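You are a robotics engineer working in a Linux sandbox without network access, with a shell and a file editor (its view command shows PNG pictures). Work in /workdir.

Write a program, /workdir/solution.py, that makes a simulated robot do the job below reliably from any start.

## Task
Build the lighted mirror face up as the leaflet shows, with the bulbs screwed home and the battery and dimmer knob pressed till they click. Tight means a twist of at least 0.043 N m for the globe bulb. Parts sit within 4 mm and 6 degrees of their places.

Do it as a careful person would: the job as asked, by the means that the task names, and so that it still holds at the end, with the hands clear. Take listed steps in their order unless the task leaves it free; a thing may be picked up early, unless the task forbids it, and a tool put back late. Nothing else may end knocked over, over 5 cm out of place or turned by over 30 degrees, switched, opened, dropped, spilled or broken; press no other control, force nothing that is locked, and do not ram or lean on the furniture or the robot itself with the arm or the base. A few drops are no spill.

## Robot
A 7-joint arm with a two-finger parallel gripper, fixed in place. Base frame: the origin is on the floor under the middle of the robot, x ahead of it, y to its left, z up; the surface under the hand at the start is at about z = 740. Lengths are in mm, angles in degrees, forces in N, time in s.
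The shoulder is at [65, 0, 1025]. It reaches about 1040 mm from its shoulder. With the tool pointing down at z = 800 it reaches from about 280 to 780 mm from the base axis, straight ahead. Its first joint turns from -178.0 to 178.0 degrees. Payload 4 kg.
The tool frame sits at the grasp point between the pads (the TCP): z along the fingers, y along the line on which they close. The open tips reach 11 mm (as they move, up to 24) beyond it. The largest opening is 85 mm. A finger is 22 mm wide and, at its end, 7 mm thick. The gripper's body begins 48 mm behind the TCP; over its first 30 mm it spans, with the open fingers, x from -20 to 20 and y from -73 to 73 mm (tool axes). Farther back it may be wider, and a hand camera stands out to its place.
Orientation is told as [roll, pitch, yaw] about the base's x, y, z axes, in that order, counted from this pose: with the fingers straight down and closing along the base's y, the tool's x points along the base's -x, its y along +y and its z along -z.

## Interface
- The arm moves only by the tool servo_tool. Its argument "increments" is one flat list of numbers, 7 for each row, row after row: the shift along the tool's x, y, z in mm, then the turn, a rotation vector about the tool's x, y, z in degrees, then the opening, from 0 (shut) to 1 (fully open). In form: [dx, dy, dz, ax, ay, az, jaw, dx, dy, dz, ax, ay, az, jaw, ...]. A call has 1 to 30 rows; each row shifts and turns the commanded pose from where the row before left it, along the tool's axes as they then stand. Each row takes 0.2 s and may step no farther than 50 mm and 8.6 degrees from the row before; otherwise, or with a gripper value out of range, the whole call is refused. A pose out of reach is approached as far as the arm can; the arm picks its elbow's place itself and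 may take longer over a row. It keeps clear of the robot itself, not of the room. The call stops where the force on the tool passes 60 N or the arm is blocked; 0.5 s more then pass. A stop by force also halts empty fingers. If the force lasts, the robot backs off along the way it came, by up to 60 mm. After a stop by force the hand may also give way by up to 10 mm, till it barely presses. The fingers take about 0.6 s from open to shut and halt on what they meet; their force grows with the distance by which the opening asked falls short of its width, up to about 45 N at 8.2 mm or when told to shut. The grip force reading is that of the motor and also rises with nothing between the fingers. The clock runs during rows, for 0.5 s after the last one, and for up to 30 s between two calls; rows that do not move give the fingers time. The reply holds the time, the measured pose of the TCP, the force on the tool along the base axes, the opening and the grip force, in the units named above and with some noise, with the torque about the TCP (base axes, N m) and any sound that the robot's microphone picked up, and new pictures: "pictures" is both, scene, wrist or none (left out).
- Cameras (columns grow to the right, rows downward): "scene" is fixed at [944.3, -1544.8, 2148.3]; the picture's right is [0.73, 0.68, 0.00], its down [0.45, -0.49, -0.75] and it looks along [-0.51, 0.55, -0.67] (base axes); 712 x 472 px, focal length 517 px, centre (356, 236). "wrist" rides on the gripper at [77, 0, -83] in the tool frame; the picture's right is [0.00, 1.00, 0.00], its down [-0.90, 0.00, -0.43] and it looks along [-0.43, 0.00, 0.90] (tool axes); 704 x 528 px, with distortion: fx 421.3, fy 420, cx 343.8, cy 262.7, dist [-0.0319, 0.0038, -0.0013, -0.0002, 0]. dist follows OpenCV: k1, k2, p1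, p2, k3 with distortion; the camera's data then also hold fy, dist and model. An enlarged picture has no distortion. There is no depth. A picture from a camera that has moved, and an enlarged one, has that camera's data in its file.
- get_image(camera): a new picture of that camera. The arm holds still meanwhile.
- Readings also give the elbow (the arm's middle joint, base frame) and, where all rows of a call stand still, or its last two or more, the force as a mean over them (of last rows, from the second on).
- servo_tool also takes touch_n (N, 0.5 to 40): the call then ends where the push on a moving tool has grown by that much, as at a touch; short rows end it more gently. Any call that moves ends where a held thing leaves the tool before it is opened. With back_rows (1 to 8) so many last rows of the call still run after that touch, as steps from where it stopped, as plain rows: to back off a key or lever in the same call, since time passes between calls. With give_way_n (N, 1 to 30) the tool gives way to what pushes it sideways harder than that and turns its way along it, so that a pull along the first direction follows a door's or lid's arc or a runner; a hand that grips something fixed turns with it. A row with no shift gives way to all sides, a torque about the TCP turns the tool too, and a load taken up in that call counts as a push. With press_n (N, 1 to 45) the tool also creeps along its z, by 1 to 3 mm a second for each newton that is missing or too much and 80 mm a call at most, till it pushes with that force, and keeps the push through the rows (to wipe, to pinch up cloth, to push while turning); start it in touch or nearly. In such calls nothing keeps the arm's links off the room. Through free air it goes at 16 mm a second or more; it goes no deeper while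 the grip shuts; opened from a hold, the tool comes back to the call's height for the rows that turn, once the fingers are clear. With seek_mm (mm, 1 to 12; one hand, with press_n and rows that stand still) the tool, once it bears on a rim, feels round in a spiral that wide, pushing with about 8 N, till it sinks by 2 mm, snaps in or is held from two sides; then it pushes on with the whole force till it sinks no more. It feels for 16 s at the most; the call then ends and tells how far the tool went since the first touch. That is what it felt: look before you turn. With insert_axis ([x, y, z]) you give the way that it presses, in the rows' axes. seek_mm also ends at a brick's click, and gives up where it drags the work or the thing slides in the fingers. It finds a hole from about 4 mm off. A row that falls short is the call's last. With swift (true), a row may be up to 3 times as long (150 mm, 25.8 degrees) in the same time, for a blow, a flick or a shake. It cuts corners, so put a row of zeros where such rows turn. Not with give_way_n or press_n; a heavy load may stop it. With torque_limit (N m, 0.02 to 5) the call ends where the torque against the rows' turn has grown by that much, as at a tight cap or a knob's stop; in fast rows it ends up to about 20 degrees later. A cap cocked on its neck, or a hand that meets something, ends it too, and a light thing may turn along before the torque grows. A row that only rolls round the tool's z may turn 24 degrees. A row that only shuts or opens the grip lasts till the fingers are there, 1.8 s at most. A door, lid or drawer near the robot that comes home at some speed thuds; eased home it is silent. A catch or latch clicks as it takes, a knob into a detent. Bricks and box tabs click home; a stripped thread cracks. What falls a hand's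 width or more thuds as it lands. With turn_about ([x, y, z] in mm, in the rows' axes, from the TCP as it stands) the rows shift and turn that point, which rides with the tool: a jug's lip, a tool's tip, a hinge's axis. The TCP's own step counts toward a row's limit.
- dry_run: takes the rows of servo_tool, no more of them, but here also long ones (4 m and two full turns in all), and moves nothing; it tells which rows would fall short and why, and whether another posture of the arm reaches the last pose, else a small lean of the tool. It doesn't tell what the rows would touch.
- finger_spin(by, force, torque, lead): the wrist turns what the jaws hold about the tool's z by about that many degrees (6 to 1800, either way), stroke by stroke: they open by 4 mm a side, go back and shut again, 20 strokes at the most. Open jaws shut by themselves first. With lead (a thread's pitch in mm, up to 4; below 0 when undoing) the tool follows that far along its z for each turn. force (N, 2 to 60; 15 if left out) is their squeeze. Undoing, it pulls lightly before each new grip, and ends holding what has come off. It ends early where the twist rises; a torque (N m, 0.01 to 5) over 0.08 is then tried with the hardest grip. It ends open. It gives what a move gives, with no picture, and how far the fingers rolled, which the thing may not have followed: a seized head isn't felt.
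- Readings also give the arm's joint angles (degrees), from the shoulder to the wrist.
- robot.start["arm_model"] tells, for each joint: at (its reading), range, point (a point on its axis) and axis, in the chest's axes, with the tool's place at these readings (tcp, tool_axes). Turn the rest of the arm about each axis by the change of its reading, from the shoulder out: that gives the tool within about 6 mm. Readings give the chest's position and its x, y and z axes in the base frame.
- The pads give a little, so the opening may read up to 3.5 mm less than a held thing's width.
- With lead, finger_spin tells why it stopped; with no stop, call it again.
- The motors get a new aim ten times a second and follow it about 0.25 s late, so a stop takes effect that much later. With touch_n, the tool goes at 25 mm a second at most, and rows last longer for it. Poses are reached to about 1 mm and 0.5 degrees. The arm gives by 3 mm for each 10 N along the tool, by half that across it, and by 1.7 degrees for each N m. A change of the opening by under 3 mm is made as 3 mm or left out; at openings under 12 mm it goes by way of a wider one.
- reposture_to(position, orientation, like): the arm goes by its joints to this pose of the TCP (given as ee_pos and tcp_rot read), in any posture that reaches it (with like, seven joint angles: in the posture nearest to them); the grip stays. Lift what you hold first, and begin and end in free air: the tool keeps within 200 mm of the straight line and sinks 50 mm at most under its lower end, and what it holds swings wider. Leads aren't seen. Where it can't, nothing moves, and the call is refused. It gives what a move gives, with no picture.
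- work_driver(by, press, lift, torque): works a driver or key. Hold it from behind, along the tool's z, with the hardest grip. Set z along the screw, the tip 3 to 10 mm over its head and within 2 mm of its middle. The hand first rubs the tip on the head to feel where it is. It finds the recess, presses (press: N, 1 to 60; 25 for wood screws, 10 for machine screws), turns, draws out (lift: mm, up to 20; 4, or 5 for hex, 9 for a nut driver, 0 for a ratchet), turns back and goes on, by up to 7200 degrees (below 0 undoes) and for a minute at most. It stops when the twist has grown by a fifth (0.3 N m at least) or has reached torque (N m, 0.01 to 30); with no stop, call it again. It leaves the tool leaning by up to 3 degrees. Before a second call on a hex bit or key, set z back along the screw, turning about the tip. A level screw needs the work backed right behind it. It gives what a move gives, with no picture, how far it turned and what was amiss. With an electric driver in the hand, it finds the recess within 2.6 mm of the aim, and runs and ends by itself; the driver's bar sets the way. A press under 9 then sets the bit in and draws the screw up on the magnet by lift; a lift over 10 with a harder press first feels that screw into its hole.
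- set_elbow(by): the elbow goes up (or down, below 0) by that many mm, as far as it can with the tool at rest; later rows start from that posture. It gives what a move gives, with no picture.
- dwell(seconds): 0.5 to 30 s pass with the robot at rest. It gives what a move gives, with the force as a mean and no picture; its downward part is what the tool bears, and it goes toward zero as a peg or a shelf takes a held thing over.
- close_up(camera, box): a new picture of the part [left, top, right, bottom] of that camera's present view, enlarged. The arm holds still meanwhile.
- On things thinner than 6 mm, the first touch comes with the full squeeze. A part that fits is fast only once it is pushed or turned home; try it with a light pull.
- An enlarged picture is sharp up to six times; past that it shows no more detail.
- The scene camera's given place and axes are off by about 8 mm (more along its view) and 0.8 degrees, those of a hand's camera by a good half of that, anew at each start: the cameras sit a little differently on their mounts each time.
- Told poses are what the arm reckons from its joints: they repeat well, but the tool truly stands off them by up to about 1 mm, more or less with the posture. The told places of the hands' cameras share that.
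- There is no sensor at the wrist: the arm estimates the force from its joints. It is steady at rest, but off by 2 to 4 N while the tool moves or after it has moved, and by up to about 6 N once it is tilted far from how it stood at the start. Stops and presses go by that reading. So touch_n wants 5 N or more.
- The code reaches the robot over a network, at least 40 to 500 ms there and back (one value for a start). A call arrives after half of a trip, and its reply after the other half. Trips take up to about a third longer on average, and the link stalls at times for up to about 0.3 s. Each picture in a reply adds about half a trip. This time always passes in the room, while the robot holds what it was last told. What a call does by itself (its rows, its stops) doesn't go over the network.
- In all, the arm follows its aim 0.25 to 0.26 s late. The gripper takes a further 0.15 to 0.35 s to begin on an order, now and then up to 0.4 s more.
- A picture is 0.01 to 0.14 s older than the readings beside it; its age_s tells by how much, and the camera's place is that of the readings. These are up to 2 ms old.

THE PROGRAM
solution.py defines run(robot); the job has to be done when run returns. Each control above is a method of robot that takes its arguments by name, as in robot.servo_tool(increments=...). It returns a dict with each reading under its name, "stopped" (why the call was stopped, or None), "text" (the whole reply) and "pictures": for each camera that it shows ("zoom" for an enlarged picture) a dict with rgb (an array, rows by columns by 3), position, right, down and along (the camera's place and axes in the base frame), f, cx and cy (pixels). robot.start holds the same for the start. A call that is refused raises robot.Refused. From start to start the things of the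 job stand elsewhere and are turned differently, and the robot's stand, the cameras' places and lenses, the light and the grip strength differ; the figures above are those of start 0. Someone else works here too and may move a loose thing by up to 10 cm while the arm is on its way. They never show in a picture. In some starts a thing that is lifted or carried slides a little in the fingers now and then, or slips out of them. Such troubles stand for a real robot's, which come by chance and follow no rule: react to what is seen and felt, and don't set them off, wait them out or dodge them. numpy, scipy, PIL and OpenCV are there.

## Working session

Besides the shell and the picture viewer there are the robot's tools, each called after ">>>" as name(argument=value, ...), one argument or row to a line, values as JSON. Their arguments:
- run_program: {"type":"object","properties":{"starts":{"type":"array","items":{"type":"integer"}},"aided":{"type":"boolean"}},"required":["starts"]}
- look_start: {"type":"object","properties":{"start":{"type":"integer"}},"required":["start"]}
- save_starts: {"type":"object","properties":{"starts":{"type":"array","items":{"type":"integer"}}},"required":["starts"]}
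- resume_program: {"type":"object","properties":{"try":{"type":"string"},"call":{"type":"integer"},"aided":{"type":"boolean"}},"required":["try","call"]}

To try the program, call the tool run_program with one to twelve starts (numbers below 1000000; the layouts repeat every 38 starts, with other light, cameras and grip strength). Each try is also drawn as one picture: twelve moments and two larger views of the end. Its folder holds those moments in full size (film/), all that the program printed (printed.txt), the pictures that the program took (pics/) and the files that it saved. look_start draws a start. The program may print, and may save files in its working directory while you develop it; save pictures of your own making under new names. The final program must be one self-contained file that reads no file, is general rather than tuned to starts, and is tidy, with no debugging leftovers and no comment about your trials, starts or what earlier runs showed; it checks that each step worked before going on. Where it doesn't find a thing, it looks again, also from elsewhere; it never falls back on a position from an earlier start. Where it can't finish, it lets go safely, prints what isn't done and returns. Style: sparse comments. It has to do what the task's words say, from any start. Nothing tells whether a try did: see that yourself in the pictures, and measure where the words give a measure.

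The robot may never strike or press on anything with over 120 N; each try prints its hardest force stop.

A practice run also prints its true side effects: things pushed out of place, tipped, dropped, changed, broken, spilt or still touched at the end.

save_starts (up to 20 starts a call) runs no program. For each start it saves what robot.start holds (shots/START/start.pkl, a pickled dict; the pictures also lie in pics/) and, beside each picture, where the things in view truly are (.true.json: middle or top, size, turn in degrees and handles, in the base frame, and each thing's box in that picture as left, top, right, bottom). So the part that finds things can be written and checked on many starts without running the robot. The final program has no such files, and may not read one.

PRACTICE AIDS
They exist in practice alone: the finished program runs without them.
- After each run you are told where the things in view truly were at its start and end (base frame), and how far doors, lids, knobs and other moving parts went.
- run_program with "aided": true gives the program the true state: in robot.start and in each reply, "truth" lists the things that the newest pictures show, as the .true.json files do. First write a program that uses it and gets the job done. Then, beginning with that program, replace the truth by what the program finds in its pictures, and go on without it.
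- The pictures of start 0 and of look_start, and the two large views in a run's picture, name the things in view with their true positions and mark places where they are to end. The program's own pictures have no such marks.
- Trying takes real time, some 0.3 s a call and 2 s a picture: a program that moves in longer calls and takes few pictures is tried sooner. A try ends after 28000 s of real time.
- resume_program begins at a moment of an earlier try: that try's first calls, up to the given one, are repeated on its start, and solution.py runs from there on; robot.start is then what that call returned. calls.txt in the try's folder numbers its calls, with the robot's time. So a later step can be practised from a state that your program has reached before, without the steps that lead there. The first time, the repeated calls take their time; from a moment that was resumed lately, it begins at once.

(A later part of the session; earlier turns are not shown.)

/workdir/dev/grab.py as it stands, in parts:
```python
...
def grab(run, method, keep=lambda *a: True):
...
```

```bash
cd /workdir; cat src/e_find.py; cat dev/debug.py; cat dev/ed.py dev/inc.sh dev/grab.py dev/scene.py; cat /tmp/t2.py; ls runs | tail -30; nproc
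```

```text
# ---------------------------------------------------------------- finding things

TABLE = 740
CELLS = list(product(range(-510, 600, 60), range(-210, 340, 60)))


def mat_middle(views):
    """Roughly where the teal mat lies within reach, or None."""
    for view in views:
        r, g, b = cv2.GaussianBlur(view.rgb, (0, 0), 1).astype(float).transpose(2, 0, 1)
        pixels = np.argwhere((g > 1.12 * r + 4) & (b > 0.98 * r) & (b < 1.15 * g))[:, ::-1]
        if len(pixels) > 100:
            spots = view.cast(pixels, TABLE)
            spots = spots[norm(spots[:, :2]) < 1000]
            if len(spots) > 100:
                return np.percentile(spots, (5, 95), axis=0).mean(0)


def disc(centre, r, R=np.eye(3)):
    return np.concatenate([circle(k * r, 0 * Z, int(20 * k))[:, 0] for k in (0.3, 0.65, 1)]) @ R.T + centre


def find_housing(view, level):
    """The housing, told by its pattern of dark sockets on white."""
    below = view.cast(view.centre[None], level)[0]
    sockets = []
    for _, pose in sightings(SOCKET, view, [Pose(below + cell) for cell in grid(360, 60)], 0.4):
        body, around = view.colours(disc(pose(11 * Z), 6)), view.colours(pose(circle(19, 0 * Z)[:, 0]))
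        if len(body) and len(around) and np.median(body) < 0.55 * np.median(around.min(1)):
            sockets.append(pose.p)
    sockets, model, guesses = np.array(sockets[:14]), np.c_[SOCKETS, np.zeros(6)], []
    for (a, b), (m, n) in product(combinations(sockets, 2), product(model, model)):
        if abs(norm(b - a) / max(norm(n - m), 1) - 1) < 0.08:
            R = turn((bearing(b - a) - bearing(n - m)) * Z)
            pose = Pose((a + b - R @ (m + n)) / 2, R)
            misses = norm(pose(model)[:, None] - sockets).min(1)
            if (misses < 9).sum() >= 4 and R[:, 1] @ (pose.p - SHOULDER) > 0:
                guesses.append((np.minimum(misses, 9).sum(), pose))
    for _, pose in sorted(guesses, key=lambda g: g[0])[:3]:
        housing = Thing(HOUSING, pose)
        if fit(housing, [view], 10, (1, 1, 3), reach=6) > 0.5:
            return housing


def find_large(shape, views, hint, reach, yaws, others):
    """The best match of a large outline around `hint`, with its agreement."""
    views = sorted(views, key=lambda view: -len(shown(Thing(shape, hint), view)))[:6]
    shifts, best = grid(30, 2), (-1, hint)
    for cell, yaw in product(grid(reach, 60), yaws):
        place = Pose(hint.p + cell, turn(yaw * Z) @ hint.R)
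        scores = scan(Thing(shape, place), views, shifts)
        best = max(best, (scores.max(), place.moved(shifts[scores.argmax()])), key=lambda b: b[0])
    thing = Thing(shape, best[1])
    fit(thing, views, 4, 1, others, reach=4)
    return thing, agreement(thing, views, others, 0.8)


def coloured_like(shape, pose, view):
    """Bulbs are evenly light, the knob is evenly dark, the battery is blue, and a ring is none of these."""
    spots = {KNOB: disc(8 * Z, 9), BATTERY: np.r_[disc((27, 0, 8), 6), disc((-27, 0, 8), 6)]}.get(shape, disc(0, 13))
    colours = view.colours(pose(spots))
    if len(colours) < 10:
        return False
    typical, (dim, bright) = np.median(colours, 0), np.percentile(colours.mean(1), (15, 85))
    light = dim > max(100, 0.65 * bright) and typical.min() > 0.6 * typical.max()
    dark = bright < min(170, 1.6 * dim + 8) and typical.min() > 0.5 * typical.max()
    return {BULB: light, KNOB: dark, BATTERY: blue(typical), RING: not light}[shape]


def blue(rgb):
    return (rgb[..., 2] > 1.3 * rgb[..., 0] + 5) & (rgb[..., 2] > 1.13 * rgb[..., 1] + 3)


def guesses(shape, view, frame, cells):
    """Scored poses at which one picture suggests this kind of part, on a floor 6 mm above `frame` or on `frame` itself."""
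    if shape is BATTERY:
        mask = cv2.morphologyEx(blue(cv2.blur(view.rgb, (3, 3))).astype(np.uint8), cv2.MORPH_CLOSE, np.ones((5, 5)))
        blobs, _ = cv2.findContours(cv2.dilate(mask * view.clear, np.ones((3, 3))), cv2.RETR_EXTERNAL, cv2.CHAIN_APPROX_NONE)
        for blob in filter(lambda b: cv2.contourArea(b) > 150, blobs):
            middle, sides, yaw = cv2.minAreaRect(view.cast(blob[:, 0], frame.p[2] + 20)[:, :2].astype(np.float32))
            if min(sides) > 20 and max(sides) < 110:
                yield sides[0] * sides[1], Pose((*middle, frame.p[2] + 13), turn((yaw + 90 * (sides[1] > sides[0])) * Z))
    else:
        places = [frame @ Pose((*cell, 31 if shape is BULB else 12)) for cell in cells]
        yield from sightings(GLOBE if shape is BULB else shape, view, places, 0.55)


def best_views(thing, views, others):
    views = [view for view in views if view.frames(thing.pose.p, 10)]
    return sorted(views, key=lambda v: -len(shown(thing, v, others)) * v.scale(thing.pose.p))[:4]


def neck_score(bulb, views):
    """Evidence for the neck where it sticks out beside the globe: edges around it, the globe's colour within."""
    total = 0
    for view in views:
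        eye = bulb.pose.local(view.pose.p)
        curve = np.concatenate([BULB.edges[::2], BULB.solids[1].silhouette(eye)])
        curve = curve[norm(np.cross(curve[:, 0], unit(eye))) > 20]
        uv, normals = view.trace(bulb.pose, curve)
        total += (view.grain[view.pixel(uv)] @ np.conj((normals @ [1, 1j]) ** 2)).real
        rim = unit(curve[:, 0] - np.outer(curve[:, 0] @ unit(eye), unit(eye))) * 16.5
        inner, outer = (view.pixel(view.project(bulb.pose(points))) for points in (rim, curve[:, 0] * (0.8, 0.8, 0.97)))
        change = norm(view.rgb[inner].astype(float) - view.rgb[outer]) / (norm(view.rgb[inner].astype(float)) + 30)
        total -= (np.clip(4 * change - 0.3, 0, 1) * view.clear[outer]).sum()
    return total


def cap_score(bulb, views):
    """Evidence for the cap: the picture is busy wherever it would show."""
    cap, total = np.concatenate([circle(4.5, -z * Z, 8)[:, 0] for z in range(24, 35, 2)]), 0
    for view in views:
        eye = unit(bulb.pose.local(view.pose.p))
        pixels = view.pixel(view.project(bulb.pose(cap[(norm(np.cross(cap, eye)) > 22) | (cap @ eye > 0)])))
        slope = norm(view.sharp[pixels].astype(float))
        total += ((slope ** 2 / (slope ** 2 + 0.025 ** 2) - 0.4) * view.clear[pixels]).sum()
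    return total


def evidence(thing, views, others, slack=0.25):
    return (support(thing, views, others, slack) - 0.3).sum()


def best_fit(shape, poses, views, others, reach):
    """Slide the shape from each of these poses onto the edges; the one that ends up best."""
    shifts, tries = grid(reach, 1), [Thing(shape, pose) for pose in poses]
    for attempt in tries:
        attempt.pose = attempt.pose.moved(shifts[(scan(attempt, views, shifts, others) - 0.003 * norm(shifts)).argmax()])
    tries = sorted(tries, key=lambda t: -evidence(t, views, others, 1))[:2]
    for attempt in tries:
        spin = 0.5 if shape in (GLOBE, BULB) and attempt.pose.R[2, 2] > 0.99 else 6
        fit(attempt, views, 2, (spin, spin, 6 if shape is BATTERY else 0.01), others)
    best = max(tries, key=lambda t: evidence(t, views, others))
    if shape in (GLOBE, BULB):
        return best.pose
    level = Thing(shape, Pose(best.pose.p, turn(bearing(best.pose.R[:, 0]) * Z)))
    fit(level, views, 2, (0.01, 0.01, 2 if shape is BATTERY else 0.01), others)
    say('   level', shape.name, best.pose.p, angle(best.pose.R[:, 2], Z), evidence(best, views, others), evidence(level, views, others), len(support(best, views, others)))
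    return (level if evidence(level, views, others) > 0.85 * evidence(best, views, others) else best).pose


def refine(thing, views, others, reach, depth):
    """Fit a small part that is within about `reach` mm sideways and `depth` mm in height of its pose."""
    others, poses = [t for t in others if t is not thing], [thing.pose.moved(z * Z) for z in range(-depth, depth + 1, 3)]
    if thing.shape is BULB:
        centre, reach = best_fit(GLOBE, [Pose(pose.p) for pose in poses], views, others, reach).p, 5
        poses = [Pose(centre + z * Z, R) for R in bulb_turns(centre, views, others) for z in (0, -4)]
    thing.pose = best_fit(thing.shape, poses, views, others, reach)
    return confirmed(thing, views, others)


def bulb_turns(centre, views, others):
    """The likeliest ways for a bulb to point, given the centre of its globe."""
    for thing in others:
        if thing.shape is TRAY and norm(np.add(TRAY_HOLES, 22 * Z) - thing.pose.local(centre)).min() < 7:
            return [np.eye(3)]
    bulbs = [Thing(BULB, Pose(centre, turn(a * Z) @ turn(tilt * Y))) for tilt in (68, 98, 145, 165) for a in range(0, 360, 8)]
    bulbs.sort(key=lambda b: -neck_score(b, views) - cap_score(b, views) / 2)
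    cap_up, lying = [b.pose.R for b in bulbs[:3] if b.pose.R[2, 2] < -0.5], [b for b in bulbs if b.pose.R[2, 2] > -0.5][:8]
    way = bearing(max(lying, key=lambda b: evidence(b, views, others, 0.6)).pose.R[:, 2])
    return cap_up + [turn(way * Z) @ turn(tilt * Y) for tilt in (68, 84, 100, 120)]


def confirmed(thing, views, others):
    score = agreement(thing, views, others)
    return score * (score > 0.42) * any(coloured_like(thing.shape, thing.pose, view) for view in views)


def find_small(shape, views, floors, known):
    """Parts of this kind that are not among the known things, the clearest first."""
    found, hints = [], [(*g, view) for view in views for floor in floors for g in guesses(shape, view, *floor)]
    for _, pose, view in sorted(hints, key=lambda hint: -hint[0]):
        others = known + [thing for _, thing in found]
        ray = np.linspace(pose.p, view.pose.p, 60)
        if coloured_like(shape, pose, view) and all(
                norm(ray - t.pose.p).min() > 17 if t.shape in KIT else t.distance(ray[1:]).min() > 0 for t in others):
            thing = Thing(shape, pose)
            score = refine(thing, best_views(thing, views, others), others, 14, 15 if shape is BULB else 3)
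            if score and all((t.shape is TRAY or thing.gap(t) > -5) and norm(t.pose.p - thing.pose.p) > 24 for t in others):
                found.append((score, thing))
    return [thing for _, thing in sorted(found, key=lambda f: -f[0])]

import pickle, sys, time, traceback
np.set_printoptions(suppress=True, precision=2, linewidth=200)
LOG = open('log.txt', 'w'); CALLS = []; TRUTH = []; RESUME = None
def say(*a):
    print(f'[{len(CALLS)}]', *[round(float(x), 2) if isinstance(x, (float, np.floating)) else x for x in a], file=LOG, flush=True)
class Recorder:
    def __init__(s, robot):
        s.robot, s.start, s.Refused, s.old = robot, robot.start, robot.Refused, []
        if RESUME: s.start, s.old = pickle.load(open(f'/workdir/runs/{RESUME[0]}/calls.pkl', 'rb')); s.old = s.old[:RESUME[1]]
    def live(s, name, k):
        if len(CALLS) >= len(s.old): return getattr(s.robot, name)(**k)
        n, _, o, who = s.old[len(CALLS)]; assert n == name, (len(CALLS), n, name, who)
        if o is None: raise s.Refused()
        return {**o, 'pictures': {n: {**p, 'rgb': cv2.imdecode(p['rgb'], 1)} for n, p in o['pictures'].items()}}
    def __getattr__(s, name):
        def call(**k):
            who = [f.name for f in traceback.extract_stack()[:-1]][-5:]
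            try: o = s.live(name, k)
            except s.Refused as e:
                CALLS.append((name, k, None, who)); say('REFUSED', name, e); raise
            c = dict(o); c['pictures'] = {n: {**p, 'rgb': cv2.imencode('.png', p['rgb'])[1]} for n, p in o.get('pictures', {}).items()}
            if name != 'get_image': c.pop('truth', None)
            elif 'truth' in o: TRUTH[:] = o['truth']
            CALLS.append((name, k, c, who))
            if o.get('stopped') and 'as much as' not in o['stopped'] and 'twist' not in o['stopped']: say('STOPPED', o['stopped'])
            if 'heard' in o['text']: say('HEARD', [l for l in o['text'].split('\n') if 'heard' in l])
            if 'out of reach' in o['text'] and name != 'dry_run': say('REACH', [l for l in o['text'].split('\n') if 'out of reach' in l])
            return o
        return call
_run = run
def run(robot):
    t = time.time()
    try: _run(Recorder(robot))
    finally:
        say('real time', time.time() - t, 'cpu', time.process_time())
        pickle.dump((dict(robot.start), CALLS), open('calls.pkl', 'wb'))
def _told(self, th):
    key = {'battery': 'pack'}.get(th.shape.name, th.shape.name); c = th.pose((0, 0, {'bulb': -8, 'pane': -1.5}.get(th.shape.name, 0)))
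    where = f"{th.shape.name}@{np.round(self.frame.local(th.pose.p)).astype(int)} t{angle(th.pose.R[:, 2], Z):.0f}"
    t = min([t for t in TRUTH if t['name'].endswith(key)], key=lambda t: norm(c - t['centre']), default=None)
    if t is None or norm(c - t['centre']) > 30: return where
    return where + f"/{t['tilt']} err{np.round(c - t['centre'], 1)}" + (f" yaw{wrap(2 * (bearing(th.pose.R[:, 0]) - t['yaw'])) / 2:.1f}" if key in ('pack', 'pane') else '')
Bench.told = _told
def sub(path, old, new):
    path='/workdir/src/'+path
    s=open(path).read(); assert s.count(old)==1,(path,old[:70],s.count(old)); open(path,'w').write(s.replace(old,new))
def between(path, a, b, new):
    path='/workdir/src/'+path
    s=open(path).read(); assert s.count(a)==1,(a,s.count(a)); i=s.index(a); j=s.index(b,i+1) if b else len(s); open(path,'w').write(s[:i]+new+s[j:])
A,B,C,D,E,F,G,H='a_geometry.py b_parts.py c_vision.py d_arm.py e_find.py f_bench.py g_handler.py h_builder.py'.split()
#!/bin/bash
for d in /workdir/runs/${1}_start${2:-*}; do echo "== $(basename $d) $(tail -1 $d/log.txt | cut -c1-40)"
grep -E "TROUBLE|PROBED|SOUGHT|REACH|REFUSED|probe|pane plan|drag |gone|cocked|HEARD|STOPPED" $d/log.txt | grep -v "heard: snap'\]$" | grep -v "STOPPED stopped in row [0-9]*: it sank" | sed 's/stopped in row [0-9]*: //; s/; the commanded pose is now the measured one//' | cut -c1-150 | awk '{k=$0; sub(/^\[[0-9]+\] /,"",k); if (k!=p) print; p=k}' | head -${3:-25}; done
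"""grab.py run method : replays a run and stores the state at each call of that Builder method in /tmp/grab_RUN.pkl"""
exec(open('/workdir/dev/lib.py').read())
def grab(run, method, keep=lambda *a: True):
    REC=[]
    def hook(ns):
        old=getattr(ns['Builder'],method)
        def f(s,*a,**k):
            r=ns['replay']; T=r.calls[r.i-1][2].get('truth') or []
            vs=[v for x in a if isinstance(x,list) for v in x if isinstance(v,ns['View'])]
            ts=[x for x in a if isinstance(x,ns['Thing'])]
            idx=[next(i for i in range(r.i-1,-1,-1) if r.calls[i][0]=='get_image' and np.allclose(r.calls[i][2]['pictures']['wrist']['position'],v.told.p)) for v in vs]
            pk=lambda t:(t.shape.name,t.pose.p.copy(),t.pose.R.copy())
            c=s.camera
            REC.append(dict(i=r.i,things=[pk(t) for t in s.things],built=[s.things.index(t) for t in s.built],args=[pk(t) for t in ts],views=idx,T=T,cam=(c.mount.p,c.mount.R,c.correction.p,c.correction.R),held=s.held and pk(s.held)))
            return old(s,*a,**k)
        setattr(ns['Builder'],method,f)
    replay(run,hook); pickle.dump(REC,open(f'/workdir/data/grab_{run}_{method}.pkl','wb')); return REC
def unpack(r,rec):
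    c=rec['cam']; cam=Camera(Pose(c[0],c[1])); cam.correction=Pose(c[2],c[3]); cam.doubt=.6
    mk=lambda t:Thing(globals()[t[0].upper()],Pose(t[1],t[2]))
    return [mk(t) for t in rec['things']],[mk(t) for t in rec['args']],[r.view(i,cam) for i in rec['views']]
if __name__=='__main__' and len(sys.argv)>2: print(len(grab(sys.argv[1],sys.argv[2])))
"""offline Builders from stored scenes: data/scenes/N.pkl = dict(things=[(name,p,R)], cam, start)"""
__name__='x'; exec(open('/workdir/dev/grab.py').read())
import os
Bench.told=lambda s,t:f"{t.shape.name}@{np.round(s.frame.local(t.pose.p)).astype(int)} t{angle(t.pose.R[:, 2], Z):.0f}"
def store(run):
    def hook(ns):
        def f(s,*a,**k):
            c=s.camera; os.makedirs('/workdir/data/scenes',exist_ok=True)
            pickle.dump(dict(things=[(t.shape.name,t.pose.p.copy(),t.pose.R.copy()) for t in s.things],cam=(c.mount.p,c.mount.R,c.correction.p,c.correction.R)),open(f"/workdir/data/scenes/{run.split('start')[1]}.pkl",'wb')); raise SystemExit
        ns['Builder'].install=f
    replay(run,hook)
def scene(n):
    d=pickle.load(open(f'/workdir/data/scenes/{n}.pkl','rb')); th=[Thing(globals()[t[0].upper()],Pose(t[1],t[2])) for t in d['things']]
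    b=Builder.__new__(Builder); b.things=th; b.housing=th[0]; b.table=th[0].pose.p[2]-46; b.tray=th[1]; b.frame=Pose(th[0].pose.p-46*Z,th[0].pose.R)
    b.loose=[t for t in th if t.shape in KIT]; b.pane=[t for t in th if t.shape is PANE][0]; b.built=[]; b.held=None; b.dropped=False
    b.tray.pose=Pose((*b.tray.pose.p[:2],b.table+21),turn(bearing(b.tray.pose.R[:,0])*Z)); b.things[2].pose=b.tray.pose; b.pane.pose=Pose((*b.pane.pose.p[:2],b.table+33),turn(bearing(b.pane.pose.R[:,0])*Z))
    c=d['cam']; b.camera=Camera(Pose(c[0],c[1])); b.camera.correction=Pose(c[2],c[3])
    return b
__name__='x'; exec(open('/workdir/dev/scene.py').read())
run='034_start20'; r=Replay(run); REC=pickle.load(open(f'/workdir/data/grab_{run}_shift.pkl','rb'))
for rec in REC[4:6]:
    things,args,views=unpack(r,rec)
    b=scene(20); bulb=min(things,key=lambda t:norm(t.pose.p-args[0].pose.p)); b.things=things; b.loose=[t for t in things if t.shape in KIT and things.index(t) not in rec['built']]
    t=time.time(); P=b.plans(bulb,askew_holds((68,90,112,130,145,160)),b.free_spots(BULB,anyhow=True)); print(len(P),time.time()-t)
    for c,h,tool,jaw in P[:6]:
        L=b.landings(BULB,h.tool,h.width,b.free_spots(BULB,anyhow=True),b.but(bulb))
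        print(round(c,1),np.round(tool.R[:,2]@b.frame.R,2),np.round(tool.R[:,1]@b.frame.R,2),jaw,'askew',round(tool.R[:,1]@bulb.pose.R[:,2],2),'land',angle(L[0][1].R[:,2],-Z).round(),angle(L[0][2].R[:,2],Z).round())
034_start20
034_start22
034_start24
034_start33
034_start35
034_start7
035_start77
035_start79
035_start80
035_start81
035_start82
035_start84
035_start85
035_start86
035_start87
035_start88
035_start89
035_start96
036_start101
036_start102
036_start103
036_start104
036_start90
036_start91
036_start92
036_start93
036_start94
036_start95
036_start97
036_start99
2
```

```bash
cd /workdir; cat src/c_vision.py
```

```text
# ---------------------------------------------------------------- seeing

def camera_pose(picture):
    axes = np.array([picture['right'], picture['down'], picture['along']], float).T
    return Pose(picture['position'], Rotation.from_matrix(axes).as_matrix())


class Camera:
    """The wrist camera's told place on the tool, and the correction found for it."""

    def __init__(self, mount):
        self.mount, self.correction, self.doubt = mount, Pose(), 5


class View:
    def __init__(self, picture, camera, width):
        self.camera, self.width, self.told = camera, width, camera_pose(picture)
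        self.tool = self.told @ camera.mount.inverse()
        self.rgb = picture['rgb']
        self.focal = np.array([picture['f'], picture.get('fy', picture['f'])])
        self.centre = np.array([picture['cx'], picture['cy']]) - 0.5
        self.lens = np.array(picture.get('dist', np.zeros(5)), float)
        self.mask_fingers(camera.doubt)

    @property
    def pose(self):
        return self.told @ self.camera.correction

    def project(self, points, pose=None):
        q = (pose or self.pose).local(points)
        depth = np.maximum(q[..., 2], 1)
        x, y = np.clip(q[..., 0] / depth, -2, 2), np.clip(q[..., 1] / depth, -2, 2)
        k1, k2, p1, p2, k3 = self.lens
        r = x * x + y * y
        g = 1 + r * (k1 + r * (k2 + r * k3)) + 2 * (p1 * y + p2 * x)
        return np.stack([x * g + p2 * r, y * g + p1 * r], -1) * self.focal + self.centre

    def cast(self, pixels, z):
        """Where these pixels' rays meet the level z."""
        flat = cv2.undistortPoints(((pixels - self.centre) / self.focal).reshape(-1, 1, 2), np.eye(3), self.lens)[:, 0]
        rays = np.c_[flat, np.ones(len(flat))] @ self.pose.R.T
        return self.pose.p + rays * (z - self.pose.p[2]) / np.minimum(rays[:, 2:], -1e-3)

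    def frames(self, point, margin=0):
        uv = self.project(point)
        return (uv > -margin).all() and (uv < np.add(self.rgb.shape[1::-1], margin)).all()

    def scale(self, point):
        return self.focal[0] / max(self.pose.local(point)[2], 50)

    def mask_fingers(self, margin):
        mask = np.zeros(self.rgb.shape[:2], np.uint8)
        mask[3:-3, 3:-3] = 1
        corners = np.array(list(product((-1, 1), repeat=3)))
        for side in (1, -1):
            spheres = finger(self.width, side)
            for part in (spheres[:44], spheres[42:46], spheres[44:][spheres[44:, 2] > -50]):
                points = (part[:, None, :3] + corners * (part[:, 3, None, None] + margin)).reshape(-1, 3)
                cv2.fillConvexPoly(mask, cv2.convexHull(self.project(self.tool(points)).astype(np.int32)), 0)
        self.clear = mask.astype(bool)

    def pixel(self, uv):
        rows, columns = self.rgb.shape[:2]
        return np.clip(uv[..., 1] + 0.5, 0, rows - 1).astype(int), np.clip(uv[..., 0] + 0.5, 0, columns - 1).astype(int)

    def colours(self, points):
        pixels = self.pixel(self.project(points))
        return self.rgb[pixels][self.clear[pixels]].astype(float)

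    def slopes(self, blur):
        """Colour gradients along x and y, relative to the brightness nearby."""
        image = cv2.GaussianBlur(self.rgb.astype(np.float32), (0, 0), blur)
        level = cv2.GaussianBlur(image.mean(2), (0, 0), 3)[..., None] + 50
        return [cv2.Sobel(image, -1, dx, 1 - dx) * (blur / 8) / level for dx in (1, 0)]

    @cached_property
    def sharp(self):
        return np.dstack(self.slopes(0.8)).astype(np.float16)

    @cached_property
    def grain(self):
        """Per pixel, the edge direction doubled, as a complex number that is small where there is no clear edge."""
        gx, gy = self.slopes(1.1)
        xx, yy, xy = (gx * gx).sum(2), (gy * gy).sum(2), (gx * gy).sum(2)
        field = np.dstack([xx - yy, 2 * xy]) / (xx + yy + 0.025 ** 2)[..., None]
        return cv2.GaussianBlur(field, (0, 0), 0.8).view(np.complex64)[..., 0] * self.clear

    def trace(self, pose, curve):
        """Pixels and normals of a curve."""
        uv = self.project(pose(curve[:, 0]))
        along = unit(self.project(pose(curve[:, 0] + 0.05 * curve[:, 1])) - uv)
        return uv, along[:, ::-1] * (1, -1)

    def edges(self, uv, normals, reach):
        """Along each normal the likeliest edge within about `reach` pixels: its offset and its clearness, 0 to 1."""
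        steps = np.arange(-np.ceil(2 * reach + 1), np.ceil(2 * reach + 1.1), 0.5)
        spots = uv[:, None] + normals[:, None] * steps[:, None]
        corner = np.floor(spots)
        share, g = spots - corner, 0
        for offset in product((0, 1), repeat=2):
            g = g + self.sharp[self.pixel(corner + offset)] * np.prod(np.where(offset, share, 1 - share), -1)[..., None]
        nx, ny = normals.T[:, :, None, None]
        across, along = norm(g[..., :3] * nx + g[..., 3:] * ny), norm(g[..., :3] * ny - g[..., 3:] * nx)
        a, b, c = across[:, :-2], across[:, 1:-1], across[:, 2:]
        strength = np.maximum(b - 1.5 * along[:, 1:-1], 0) * ((b >= a) & (b > c))
        clearness = strength ** 2 / (strength ** 2 + 0.02 ** 2)
        offsets = steps[1:-1] + 0.25 * (a - c) / np.minimum(a - 2 * b + c, -1e-9)
        best = np.arange(len(uv)), (clearness * strength ** 0.25 * np.exp(-0.5 * (steps[1:-1] / reach) ** 2)).argmax(1)
        return np.clip(offsets[best], -99, 99), clearness[best]


def shown(thing, view, others=()):
    curve = thing.outline(view.pose.p, others)
    return curve[view.clear[view.pixel(view.project(thing.pose(curve[:, 0])))]]


def scan(thing, views, shifts, others=()):
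    """How well the thing's outline meets the views' edges after each of these small shifts, up to 1."""
    total, seen, most = 0, 0, 1
    for view in views:
        curve = thing.outline(view.pose.p, others)
        uv, normals = view.trace(thing.pose, curve)
        drift = np.array([view.trace(thing.pose.moved(axis), curve)[0] - uv for axis in (X, Y, Z)], np.float32)
        pixels = view.pixel(np.tensordot(shifts.astype(np.float32), drift, 1) + uv.astype(np.float32))
        total = total + (view.grain[pixels] @ np.conj((normals @ [1, 1j]) ** 2).astype(np.complex64)).real
        seen, most = seen + view.clear[pixels].sum(1), max(most, len(curve))
    return total / np.maximum(seen, 0.7 * most)


def sightings(shape, view, places, floor):
    """The spots, best first, within 30 mm of these poses where the shape's outline scores above `floor`."""
    found = []
    for place in places:
        if view.frames(place.p, 30 * view.scale(place.p)):
            shifts = grid(31, np.clip(2.4 / view.scale(place.p), 1, 2))
            scores = scan(Thing(shape, place), [view], shifts @ place.R.T)
            found += [(scores[i], place.moved(place.R @ shifts[i])) for i in np.argsort(-scores)[:60] if scores[i] > floor]
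    kept = []
    for score, pose in sorted(found, key=lambda f: -f[0]):
        if all(norm(pose.p - other.p) > 14 for _, other in kept):
            kept.append((score, pose))
    return kept


def grid(reach, step):
    ticks = np.arange(-(reach // step), reach // step + 1) * step
    return np.array(list(product(ticks, ticks, [0])), float)


def matches(thing, view, curve, reach):
    uv, normals = view.trace(thing.pose, curve)
    offsets, clearness = view.edges(uv, normals, reach)
    return uv + normals * offsets[:, None], normals, clearness


def fit(thing, views, shift, spin, others=(), reach=2.5, free_camera=False):
    """Pull the thing's outline onto the edges within about `reach` mm.

    `shift` and `spin` say how far it is likely to be off, along and about its own axes.
    """
    start, camera = thing.pose, views[0].camera
    spread = np.r_[np.broadcast_to(shift, 3), np.broadcast_to(spin, 3), [5, 5, 5, 1, 1, 1] * free_camera]
    x = np.zeros(len(spread))

    def settle(x):
        d = x * spread
        thing.pose = start @ Pose(d[:3], turn(d[3:6]))
        if free_camera:
            camera.correction = Pose(d[6:9], turn(d[9:]))

    def misses(x):
        settle(x)
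        return np.concatenate([((view.project(thing.pose(curve[:, 0])) - spots) * normals).sum(1) * weights
                               for view, curve, spots, normals, weights in pairs] + [0.5 * x])

    for stage, share in enumerate((1, 0.7, 0.5, 0.3, 0.2, 0.15)):
        if stage in (0, 3):
            curves = [shown(thing, view, others) for view in views]
        pairs = []
        for view, curve in zip(views, curves):
            pixels = max(reach * share * view.scale(thing.pose.p), 1.2)
            spots, normals, clearness = matches(thing, view, curve, pixels)
            miss = ((view.project(thing.pose(curve[:, 0])) - spots) * normals).sum(1)
            pairs.append((view, curve, spots, normals, np.sqrt(clearness / (1 + (1.5 * miss / pixels) ** 2))))
        x = least_squares(misses, x, max_nfev=3).x
        settle(x)
    return agreement(thing, views, others)


def support(thing, views, others=(), slack=0.25):
    """For each visible point of the thing's outline, how well it lies on an edge, 0 to 1."""
    shares = []
    for view in views:
        pixels = 0.6 + slack * view.scale(thing.pose.p)
        offsets, clearness = view.edges(*view.trace(thing.pose, shown(thing, view, others)), pixels)
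        shares.append(clearness * np.exp(-0.5 * (offsets / pixels) ** 2))
    return np.concatenate(shares)


def agreement(thing, views, others=(), slack=0.25):
    shares = support(thing, views, others, slack)
    return shares.sum() / max(len(shares), 30)
```

```bash
cd /workdir; cat dev/lib.py dev/calls.py dev/pics.py; grep -n "" runs/036_start95/log.txt | tail -60 | cut -c1-220
```

```text
import glob, pickle, time, sys
for f in sorted(glob.glob('/workdir/src/[a-y]_*.py')): exec(compile(open(f).read(), f, 'exec'))
np.set_printoptions(suppress=True, precision=2, linewidth=170)
def load(s):
    d = pickle.load(open(f'/workdir/data/set{s}.pkl', 'rb')); st = d['start']
    class Rb: start = st
    cam = Camera(Arm(Rb).pose.inverse() @ camera_pose(st['pictures']['wrist'])); V = {}
    for n, (p, w) in d['views'].items():
        p['rgb'] = cv2.imdecode(p['rgb'], 1); V[n] = View(p, cam, w)
    return d, V, cam, Pose(*d['H'])
def draw(v, things, others=(), k=2, box=None):
    im = v.rgb[:, :, ::-1].copy(); im[~v.clear] = im[~v.clear] // 2 + np.array([60, 0, 60], np.uint8)
    im = cv2.resize(im, None, fx=k, fy=k, interpolation=cv2.INTER_CUBIC)
    for t in things:
        for p in v.project(t.pose(shown(t, v, others)[:, 0])): cv2.circle(im, tuple(np.round(((p + .5) * k - .5) * 8).astype(int)), 9, (0, 0, 255), -1, cv2.LINE_AA, 3)
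    if box is not None:
        c = ((v.project(box[0]) + .5) * k).astype(int); r = int(box[1]); im = cv2.copyMakeBorder(im, 900, 900, 900, 900, 0); c = np.clip(c + 900, r, 9000); im = im[c[1] - r:c[1] + r, c[0] - r:c[0] + r]
    return im
def sheet(ims, cols, out='/tmp/a.png'):
    ims = list(ims)
    while len(ims) % cols: ims.append(ims[0] * 0)
    cv2.imwrite(out, np.vstack([np.hstack(ims[i:i + cols]) for i in range(0, len(ims), cols)]))
def calibrated(s):
    d, V, cam, H = load(s); h = Thing(HOUSING, H.moved(786 * Z)); vs = [V[n] for n in V if n[0] in 'fc']
    fit(h, vs, 10, (.01, .01, 3), reach=6, free_camera=True); a = fit(h, vs, 10, (.01, .01, 3), reach=2, free_camera=True)
    cam.doubt = .8
    for v in V.values(): v.mask_fingers(.8)
    return d, V, cam, H, h, a
class Replay:
    """feeds recorded replies back, so that explore() can be re-run offline"""
    class Refused(Exception): pass
    def __init__(s, folder):
        s.start, s.calls = pickle.load(open(f'/workdir/runs/{folder}/calls.pkl', 'rb')); s.i = 0
    def reply(s, i):
        o = dict(s.calls[i][2]); o['pictures'] = {n: {**p, 'rgb': cv2.imdecode(p['rgb'], 1)} for n, p in o['pictures'].items()}; return o
    def view(s, i, cam):
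        w = next(c[2]['grip_width'] for c in s.calls[i::-1] if c[2] and 'grip_width' in c[2])
        return View(s.reply(i)['pictures']['wrist'], cam, w)
    def __getattr__(s, name):
        def call(**k):
            assert s.calls[s.i][0] == name, (s.i, name, s.calls[s.i][0]); s.i += 1
            if s.calls[s.i - 1][2] is None: raise s.Refused()
            return s.reply(s.i - 1)
        return call
def say(*a): print(*[round(float(x), 2) if isinstance(x, (float, np.floating)) else x for x in a])
def rebind(things):
    for t in things: t.shape = globals()[t.shape.name.upper()]
def compare(th, T):
    key = {'battery': 'pack'}.get(th.shape.name, th.shape.name); c = th.pose((0, 0, -8 * (th.shape is BULB)))
    t = min([t for t in T if t['name'].endswith(key)], key=lambda t: norm(c - t['centre']), default=None)
    if t is None: return 'no truth'
    return f"{th.shape.name} err {np.round(c - t['centre'], 1)} tilt {angle(th.pose.R[:, 2], Z):.0f}/{t['tilt']}" + (f" yaw {wrap(2 * (bearing(th.pose.R[:, 0]) - t['yaw'])) / 2:.1f}" if key == 'pack' else '')
def replay(folder, hook=None, stop=None):
    """re-run that try's own solution.py offline; hook(ns) may patch it"""
    src = open(f'/workdir/runs/{folder}/solution.py').read().split('import pickle, sys, time, traceback')[0]
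    ns = {}; exec(src, ns); r = Replay(folder); ns['say'] = lambda *a: None; ns['Bench'].told = lambda s, t: ''; ns['replay'] = r
    if hook: hook(ns)
    try: ns['run'](r)
    except (SystemExit, IndexError): pass
    return ns
import pickle,sys,numpy as np
np.set_printoptions(suppress=True,precision=1,linewidth=200)
st,C=pickle.load(open(f'/workdir/runs/{sys.argv[1]}/calls.pkl','rb'))
for i in range(int(sys.argv[2])-1,int(sys.argv[3])):
    n,k,o,who=C[i]
    if n=='dry_run' and len(sys.argv)<5: continue
    ks={a:b for a,b in k.items() if a not in('increments','camera')}
    if o is None: print(i+1,n,'refused'); continue
    if n in('get_image','dry_run'): print(i+1,n,who[-3:-1],o['text'][:200] if n=='dry_run' else ''); continue
    print(i+1,n,who[-4:-1],len(k.get('increments',[]))//7,ks,o['clock'],o['ee_pos'],o['tcp_rot'],'F',o['wrist_force'],'M',o['moment'],'w',o['grip_width'],(o['stopped'] or '')[:70],[l for l in o['text'].split('\n') if 'heard' in l], o['joint angles'] if len(sys.argv)>4 else '')
"""pics.py run cols scale idx... : tile wrist pictures of these call numbers"""
import pickle,sys,cv2,numpy as np
st,C=pickle.load(open(f'/workdir/runs/{sys.argv[1]}/calls.pkl','rb')); cols=int(sys.argv[2]); k=float(sys.argv[3]); ims=[]
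for a in sys.argv[4:]:
    i=int(a)-1
    while not (C[i][2] and C[i][2].get('pictures')): i-=1
    im=cv2.imdecode(list(C[i][2]['pictures'].values())[0]['rgb'],1)[:,:,::-1].copy(); im=cv2.resize(im,None,fx=k,fy=k,interpolation=cv2.INTER_AREA if k<1 else cv2.INTER_CUBIC)
    cv2.putText(im,str(i+1),(5,20),0,.7,(0,255,255),2); ims.append(im)
while len(ims)%cols: ims.append(ims[0]*0)
cv2.imwrite('/tmp/a.png',np.vstack([np.hstack(ims[i:i+cols]) for i in range(0,len(ims),cols)]))
217:[361] in hand bulb@[104  -1 131] t1/1 err[ 0.1 -0.6  0.4] [0.91 0.83] change [-0.13 -0.04  0.17] [-0.47  0.22 -0.  ]
218:[361] track housing 0.56 [ 0.    0.2  -0.03]
219:[361]    firm 0.58 [ 0.01 -0.3  -0.01] housing@[ 0  0 46] t0/0 err[-0.4 -1.3  8.7] -45.17
220:[364] lowered [ 0.63 -0.52 -0.25] False [0.7, 1.2, 4.4]
221:[367] in seat bulb@[105   0  99] t0/0 err[ 0.1 -1.3  2.1] 0.93 0.93 [ 0.75 -0.11  9.16]
222:[371] spin None 400.0 [509.5 360.9 845.2] 54.1
223:[372] spin None 400.0 [510.6 360.6 843.8] 54.4
224:[373] spin the twist at the wrist rose to the torque asked for 252.0 [510.3 361.2 842.7] 54.1
225:[374] spin the twist at the wrist rose to the torque asked for 2.0 [510.4 361.1 843.2] 54.1
226:[376] in seat bulb@[105  -1  91] t0/0 err[-0.2 -1.3  1.9] 0.94 0.94 [ 0.47 -0.35  0.97]
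227:[376] ===== bulb 5 979.1
228:[379] in seat ring@[-106  -69   57] t1/0 err[ 0.6 -0.8  0.6] 0.91 0.91 [-0.51 -0.65  0.89]
229:[379] shift bulb@[176 -73  25] t68/67 err[ 0.1 -0.4  0.2]
230:[384] inspected bulb@[176 -72  25] t67/67 err[ 0.3 -0.1  0.3]
231:[387] pick bulb@[175 -72  25] t67/67 err[ 0.3  0.9 -0.1] 0.95 moved [-0.11  1.04 -0.35] lean 44.0 jaw 52.6 roll -108.16 ease 37.84
232:[395] inspected bulb@[176 -73  25] t66/67 err[ 0.4 -0.2  0.4]
233:[395] TROUBLE fit_bulb Trouble('the fingers were stopped on their way to the bulb') 
234:[399] in seat ring@[-106  -69   57] t1/0 err[ 0.6 -1.   0.5] 0.91 0.91 [-0.37 -0.8   0.78]
235:[399] shift bulb@[176 -73  25] t66/67 err[ 0.4 -0.2  0.4]
236:[404] inspected bulb@[176 -72  25] t67/67 err[ 0.4 -0.1 -0. ]
237:[407] pick bulb@[175 -72  25] t67/67 err[0.3 0.7 0.2] 0.95 moved [-0.08  0.83  0.23] lean 44.0 jaw 52.6 roll -108.04 ease 38.05
238:[415] inspected bulb@[176 -72  25] t67/67 err[ 0.4 -0.1  0.1]
239:[415] TROUBLE fit_bulb Trouble('the fingers were stopped on their way to the bulb') 
240:[419] in seat ring@[-106  -69   57] t1/0 err[ 0.5 -1.1  0.5] 0.92 0.92 [-0.4  -0.86  0.84]
241:[419] shift bulb@[176 -72  25] t67/67 err[ 0.4 -0.1  0.1]
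242:[424] inspected bulb@[176 -72  25] t67/67 err[ 0.4 -0.1  0.1]
243:[427] pick bulb@[175 -72  25] t67/67 err[0.5 1.  0.2] 0.96 moved [0.05 1.1  0.1 ] lean 44.0 jaw 52.6 roll -108.15 ease 37.86
244:[435] inspected bulb@[175 -72  24] t67/67 err[ 0.2 -0.  -0.6]
245:[435] TROUBLE fit_bulb Trouble('the fingers were stopped on their way to the bulb') 
246:[439] in seat ring@[-106  -69   56] t1/0 err[ 0.5 -1.1  0.4] 0.91 0.91 [-0.38 -0.88  0.73]
247:[439] shift bulb@[175 -72  24] t67/67 err[ 0.2 -0.  -0.6]
248:[444] inspected bulb@[176 -72  25] t67/67 err[ 0.4 -0.1 -0.1]
249:[447] pick bulb@[175 -72  25] t67/67 err[0.2 0.8 0.1] 0.95 moved [-0.11  0.95  0.16] lean 44.0 jaw 52.6 roll -108.12 ease 37.92
250:[455] inspected bulb@[176 -73  25] t68/67 err[ 0.2 -0.1 -0.2]
251:[455] TROUBLE fit_bulb Trouble('the fingers were stopped on their way to the bulb') 
252:[459] in seat ring@[-106  -69   57] t1/0 err[ 0.6 -0.8  0.4] 0.91 0.91 [-0.53 -0.65  0.74]
253:[459] shift bulb@[176 -73  25] t68/67 err[ 0.2 -0.1 -0.2]
254:[464] inspected bulb@[176 -72  25] t67/67 err[0.3 0.  0.2]
255:[467] pick bulb@[175 -72  25] t67/67 err[0.4 0.8 0.2] 0.95 moved [ 0.08  0.78 -0.03] lean 44.0 jaw 52.6 roll -107.88 ease 38.29
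256:[475] inspected bulb@[176 -72  26] t66/67 err[ 0.5 -0.1  0.6]
257:[475] TROUBLE fit_bulb Trouble('the fingers were stopped on their way to the bulb') 
258:[479] in seat ring@[-106  -69   57] t1/0 err[ 0.7 -1.3  0.5] 0.92 0.92 [-0.15 -0.88  0.84]
259:[479] shift bulb@[176 -72  26] t66/67 err[ 0.5 -0.1  0.6]
260:[484] inspected bulb@[176 -73  25] t67/67 err[ 0.3 -0.2 -0.2]
261:[487] pick bulb@[175 -72  25] t67/67 err[0.4 1.  0.2] 0.95 moved [0.05 1.1  0.47] lean 44.0 jaw 52.6 roll -108.17 ease 37.88
262:[495] inspected bulb@[176 -72  26] t67/67 err[ 0.4 -0.1  0.5]
263:[495] TROUBLE fit_bulb Trouble('the fingers were stopped on their way to the bulb') 
264:[499] in seat ring@[-106  -69   57] t1/0 err[ 0.4 -0.8  0.7] 0.92 0.92 [-0.61 -0.75  1.02]
265:[499] shift bulb@[176 -72  26] t67/67 err[ 0.4 -0.1  0.5]
266:[504] inspected bulb@[176 -72  26] t66/67 err[ 0.4 -0.1  0.8]
267:[507] pick bulb@[175 -72  25] t66/67 err[0.3 0.9 0. ] 0.96 moved [-0.07  1.05 -0.76] lean 44.0 jaw 52.6 roll -107.57 ease 38.69
268:[515] inspected bulb@[176 -73  25] t68/67 err[ 0.3 -0.1 -0.2]
269:[515] TROUBLE fit_bulb Trouble('the fingers were stopped on their way to the bulb') 
270:[519] in seat ring@[-106  -68   57] t1/0 err[ 1.  -1.   0.6] 0.92 0.92 [-0.1  -0.48  0.95]
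271:[519] shift bulb@[176 -73  25] t68/67 err[ 0.3 -0.1 -0.2]
272:[524] inspected bulb@[176 -72  25] t67/67 err[ 0.5 -0.2 -0.2]
273:[527] pick bulb@[175 -72  25] t67/67 err[0.4 0.7 0.1] 0.95 moved [-0.15  0.89  0.39] lean 44.0 jaw 52.6 roll -108.23 ease 37.74
274:[535] inspected bulb@[176 -72  25] t67/67 err[ 0.5 -0.2  0.1]
275:[535] TROUBLE fit_bulb Trouble('the fingers were stopped on their way to the bulb') 
276:[536] real time 2400.17 cpu 115.28
```

```bash
cd /workdir; python dev/calls.py 036_start95 384 391; python dev/calls.py 036_start95 406 411;  python dev/pics.py 036_start95 2 0.8 382 384 387 395
```

```text
384 get_image ['inspect', 'close_looks'] 
386 servo_tool ['pick', 'follow', 'move'] 16 {} 995.2 [514.7, 285.2, 819.7] [14.7, 21.8, 114.6] F [0.2, -0.7, -0.9] M [0.05, 0.0, -0.17] w 52.7  [] 
387 get_image ['shift', 'pick'] 
388 servo_tool ['pick', 'follow', 'move'] 1 {} 996.5 [512.4, 278.7, 803.2] [15.5, 21.6, 114.8] F [0.3, 0.9, 0.4] M [-0.13, 0.01, -0.08] w 52.7  [] 
389 servo_tool ['shift', 'pick', 'move'] 6 {'touch_n': 8} 998.1 [511.7, 275.2, 796.0] [15.1, 21.2, 114.8] F [-0.2, -1.3, 1.2] M [0.23, 0.06, -0.14] w 52.7 stopped in row 4: the force on the tool changed by as much as was aske [] 
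390 servo_tool ['pick', 'back_off', 'move'] 4 {} 999.5 [515.9, 294.5, 837.0] [15.3, 21.6, 114.8] F [1.6, -0.9, -2.4] M [-0.02, 0.33, -0.14] w 52.7  [] 
406 servo_tool ['pick', 'follow', 'move'] 16 {} 1020.4 [514.7, 284.9, 818.6] [14.7, 22.0, 114.5] F [0.3, -1.2, 0.3] M [0.16, 0.04, -0.09] w 52.7  [] 
407 get_image ['shift', 'pick'] 
408 servo_tool ['pick', 'follow', 'move'] 1 {} 1021.5 [512.5, 278.4, 804.3] [15.4, 21.6, 114.9] F [0.4, 0.1, 1.2] M [-0.01, 0.11, -0.14] w 52.7  [] 
409 servo_tool ['shift', 'pick', 'move'] 6 {'touch_n': 8} 1023.1 [511.8, 275.1, 795.8] [15.1, 21.0, 114.8] F [0.7, -0.2, 1.1] M [0.14, 0.17, -0.12] w 52.7 stopped in row 5: the force on the tool changed by as much as was aske [] 
410 servo_tool ['pick', 'back_off', 'move'] 4 {} 1024.7 [515.6, 294.4, 837.6] [15.6, 21.3, 115.0] F [0.3, -1.9, -0.7] M [0.26, 0.01, -0.14] w 52.7  [] 
```

View /tmp/a.png

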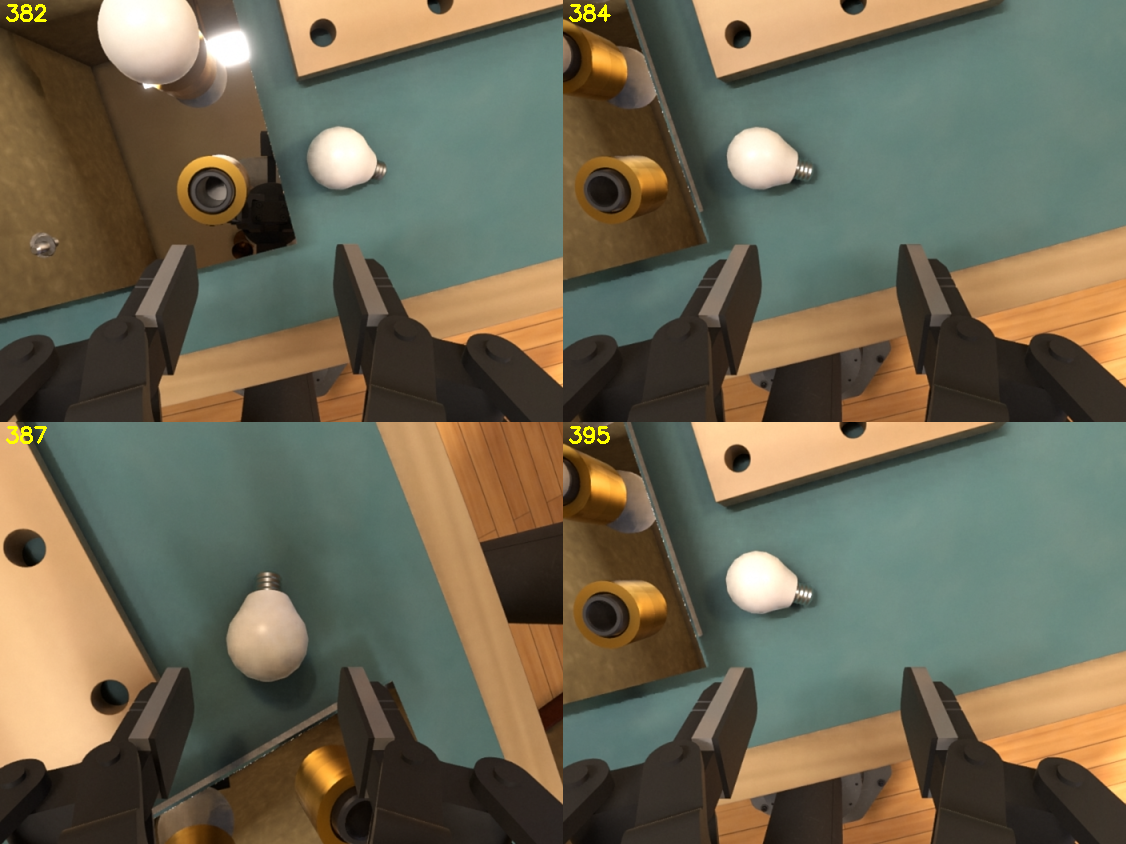

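```bash
cd /workdir; cat > /tmp/g1.py <<'EOF'
import sys
__name__='x'; exec(open('/workdir/dev/grab.py').read())
for run in sys.argv[1:]:
    print(run, len(grab(run,'pick')))
EOF
(time python /tmp/g1.py 036_start95) > /tmp/o95 2>&1 &
(time python /tmp/g1.py 036_start93) > /tmp/o93 2>&1; wait; cat /tmp/o95 /tmp/o93
```

```text
Not done: bulb 5 and all that follows it in the leaflet (the fingers were stopped on their way to the bulb).
036_start95 20

real	2m26.666s
user	2m17.781s
sys	0m0.580s
Not done: bulb 6 and all that follows it in the leaflet (no way to take the bulb).
036_start93 22

real	2m46.997s
user	2m56.798s
sys	0m0.706s
```

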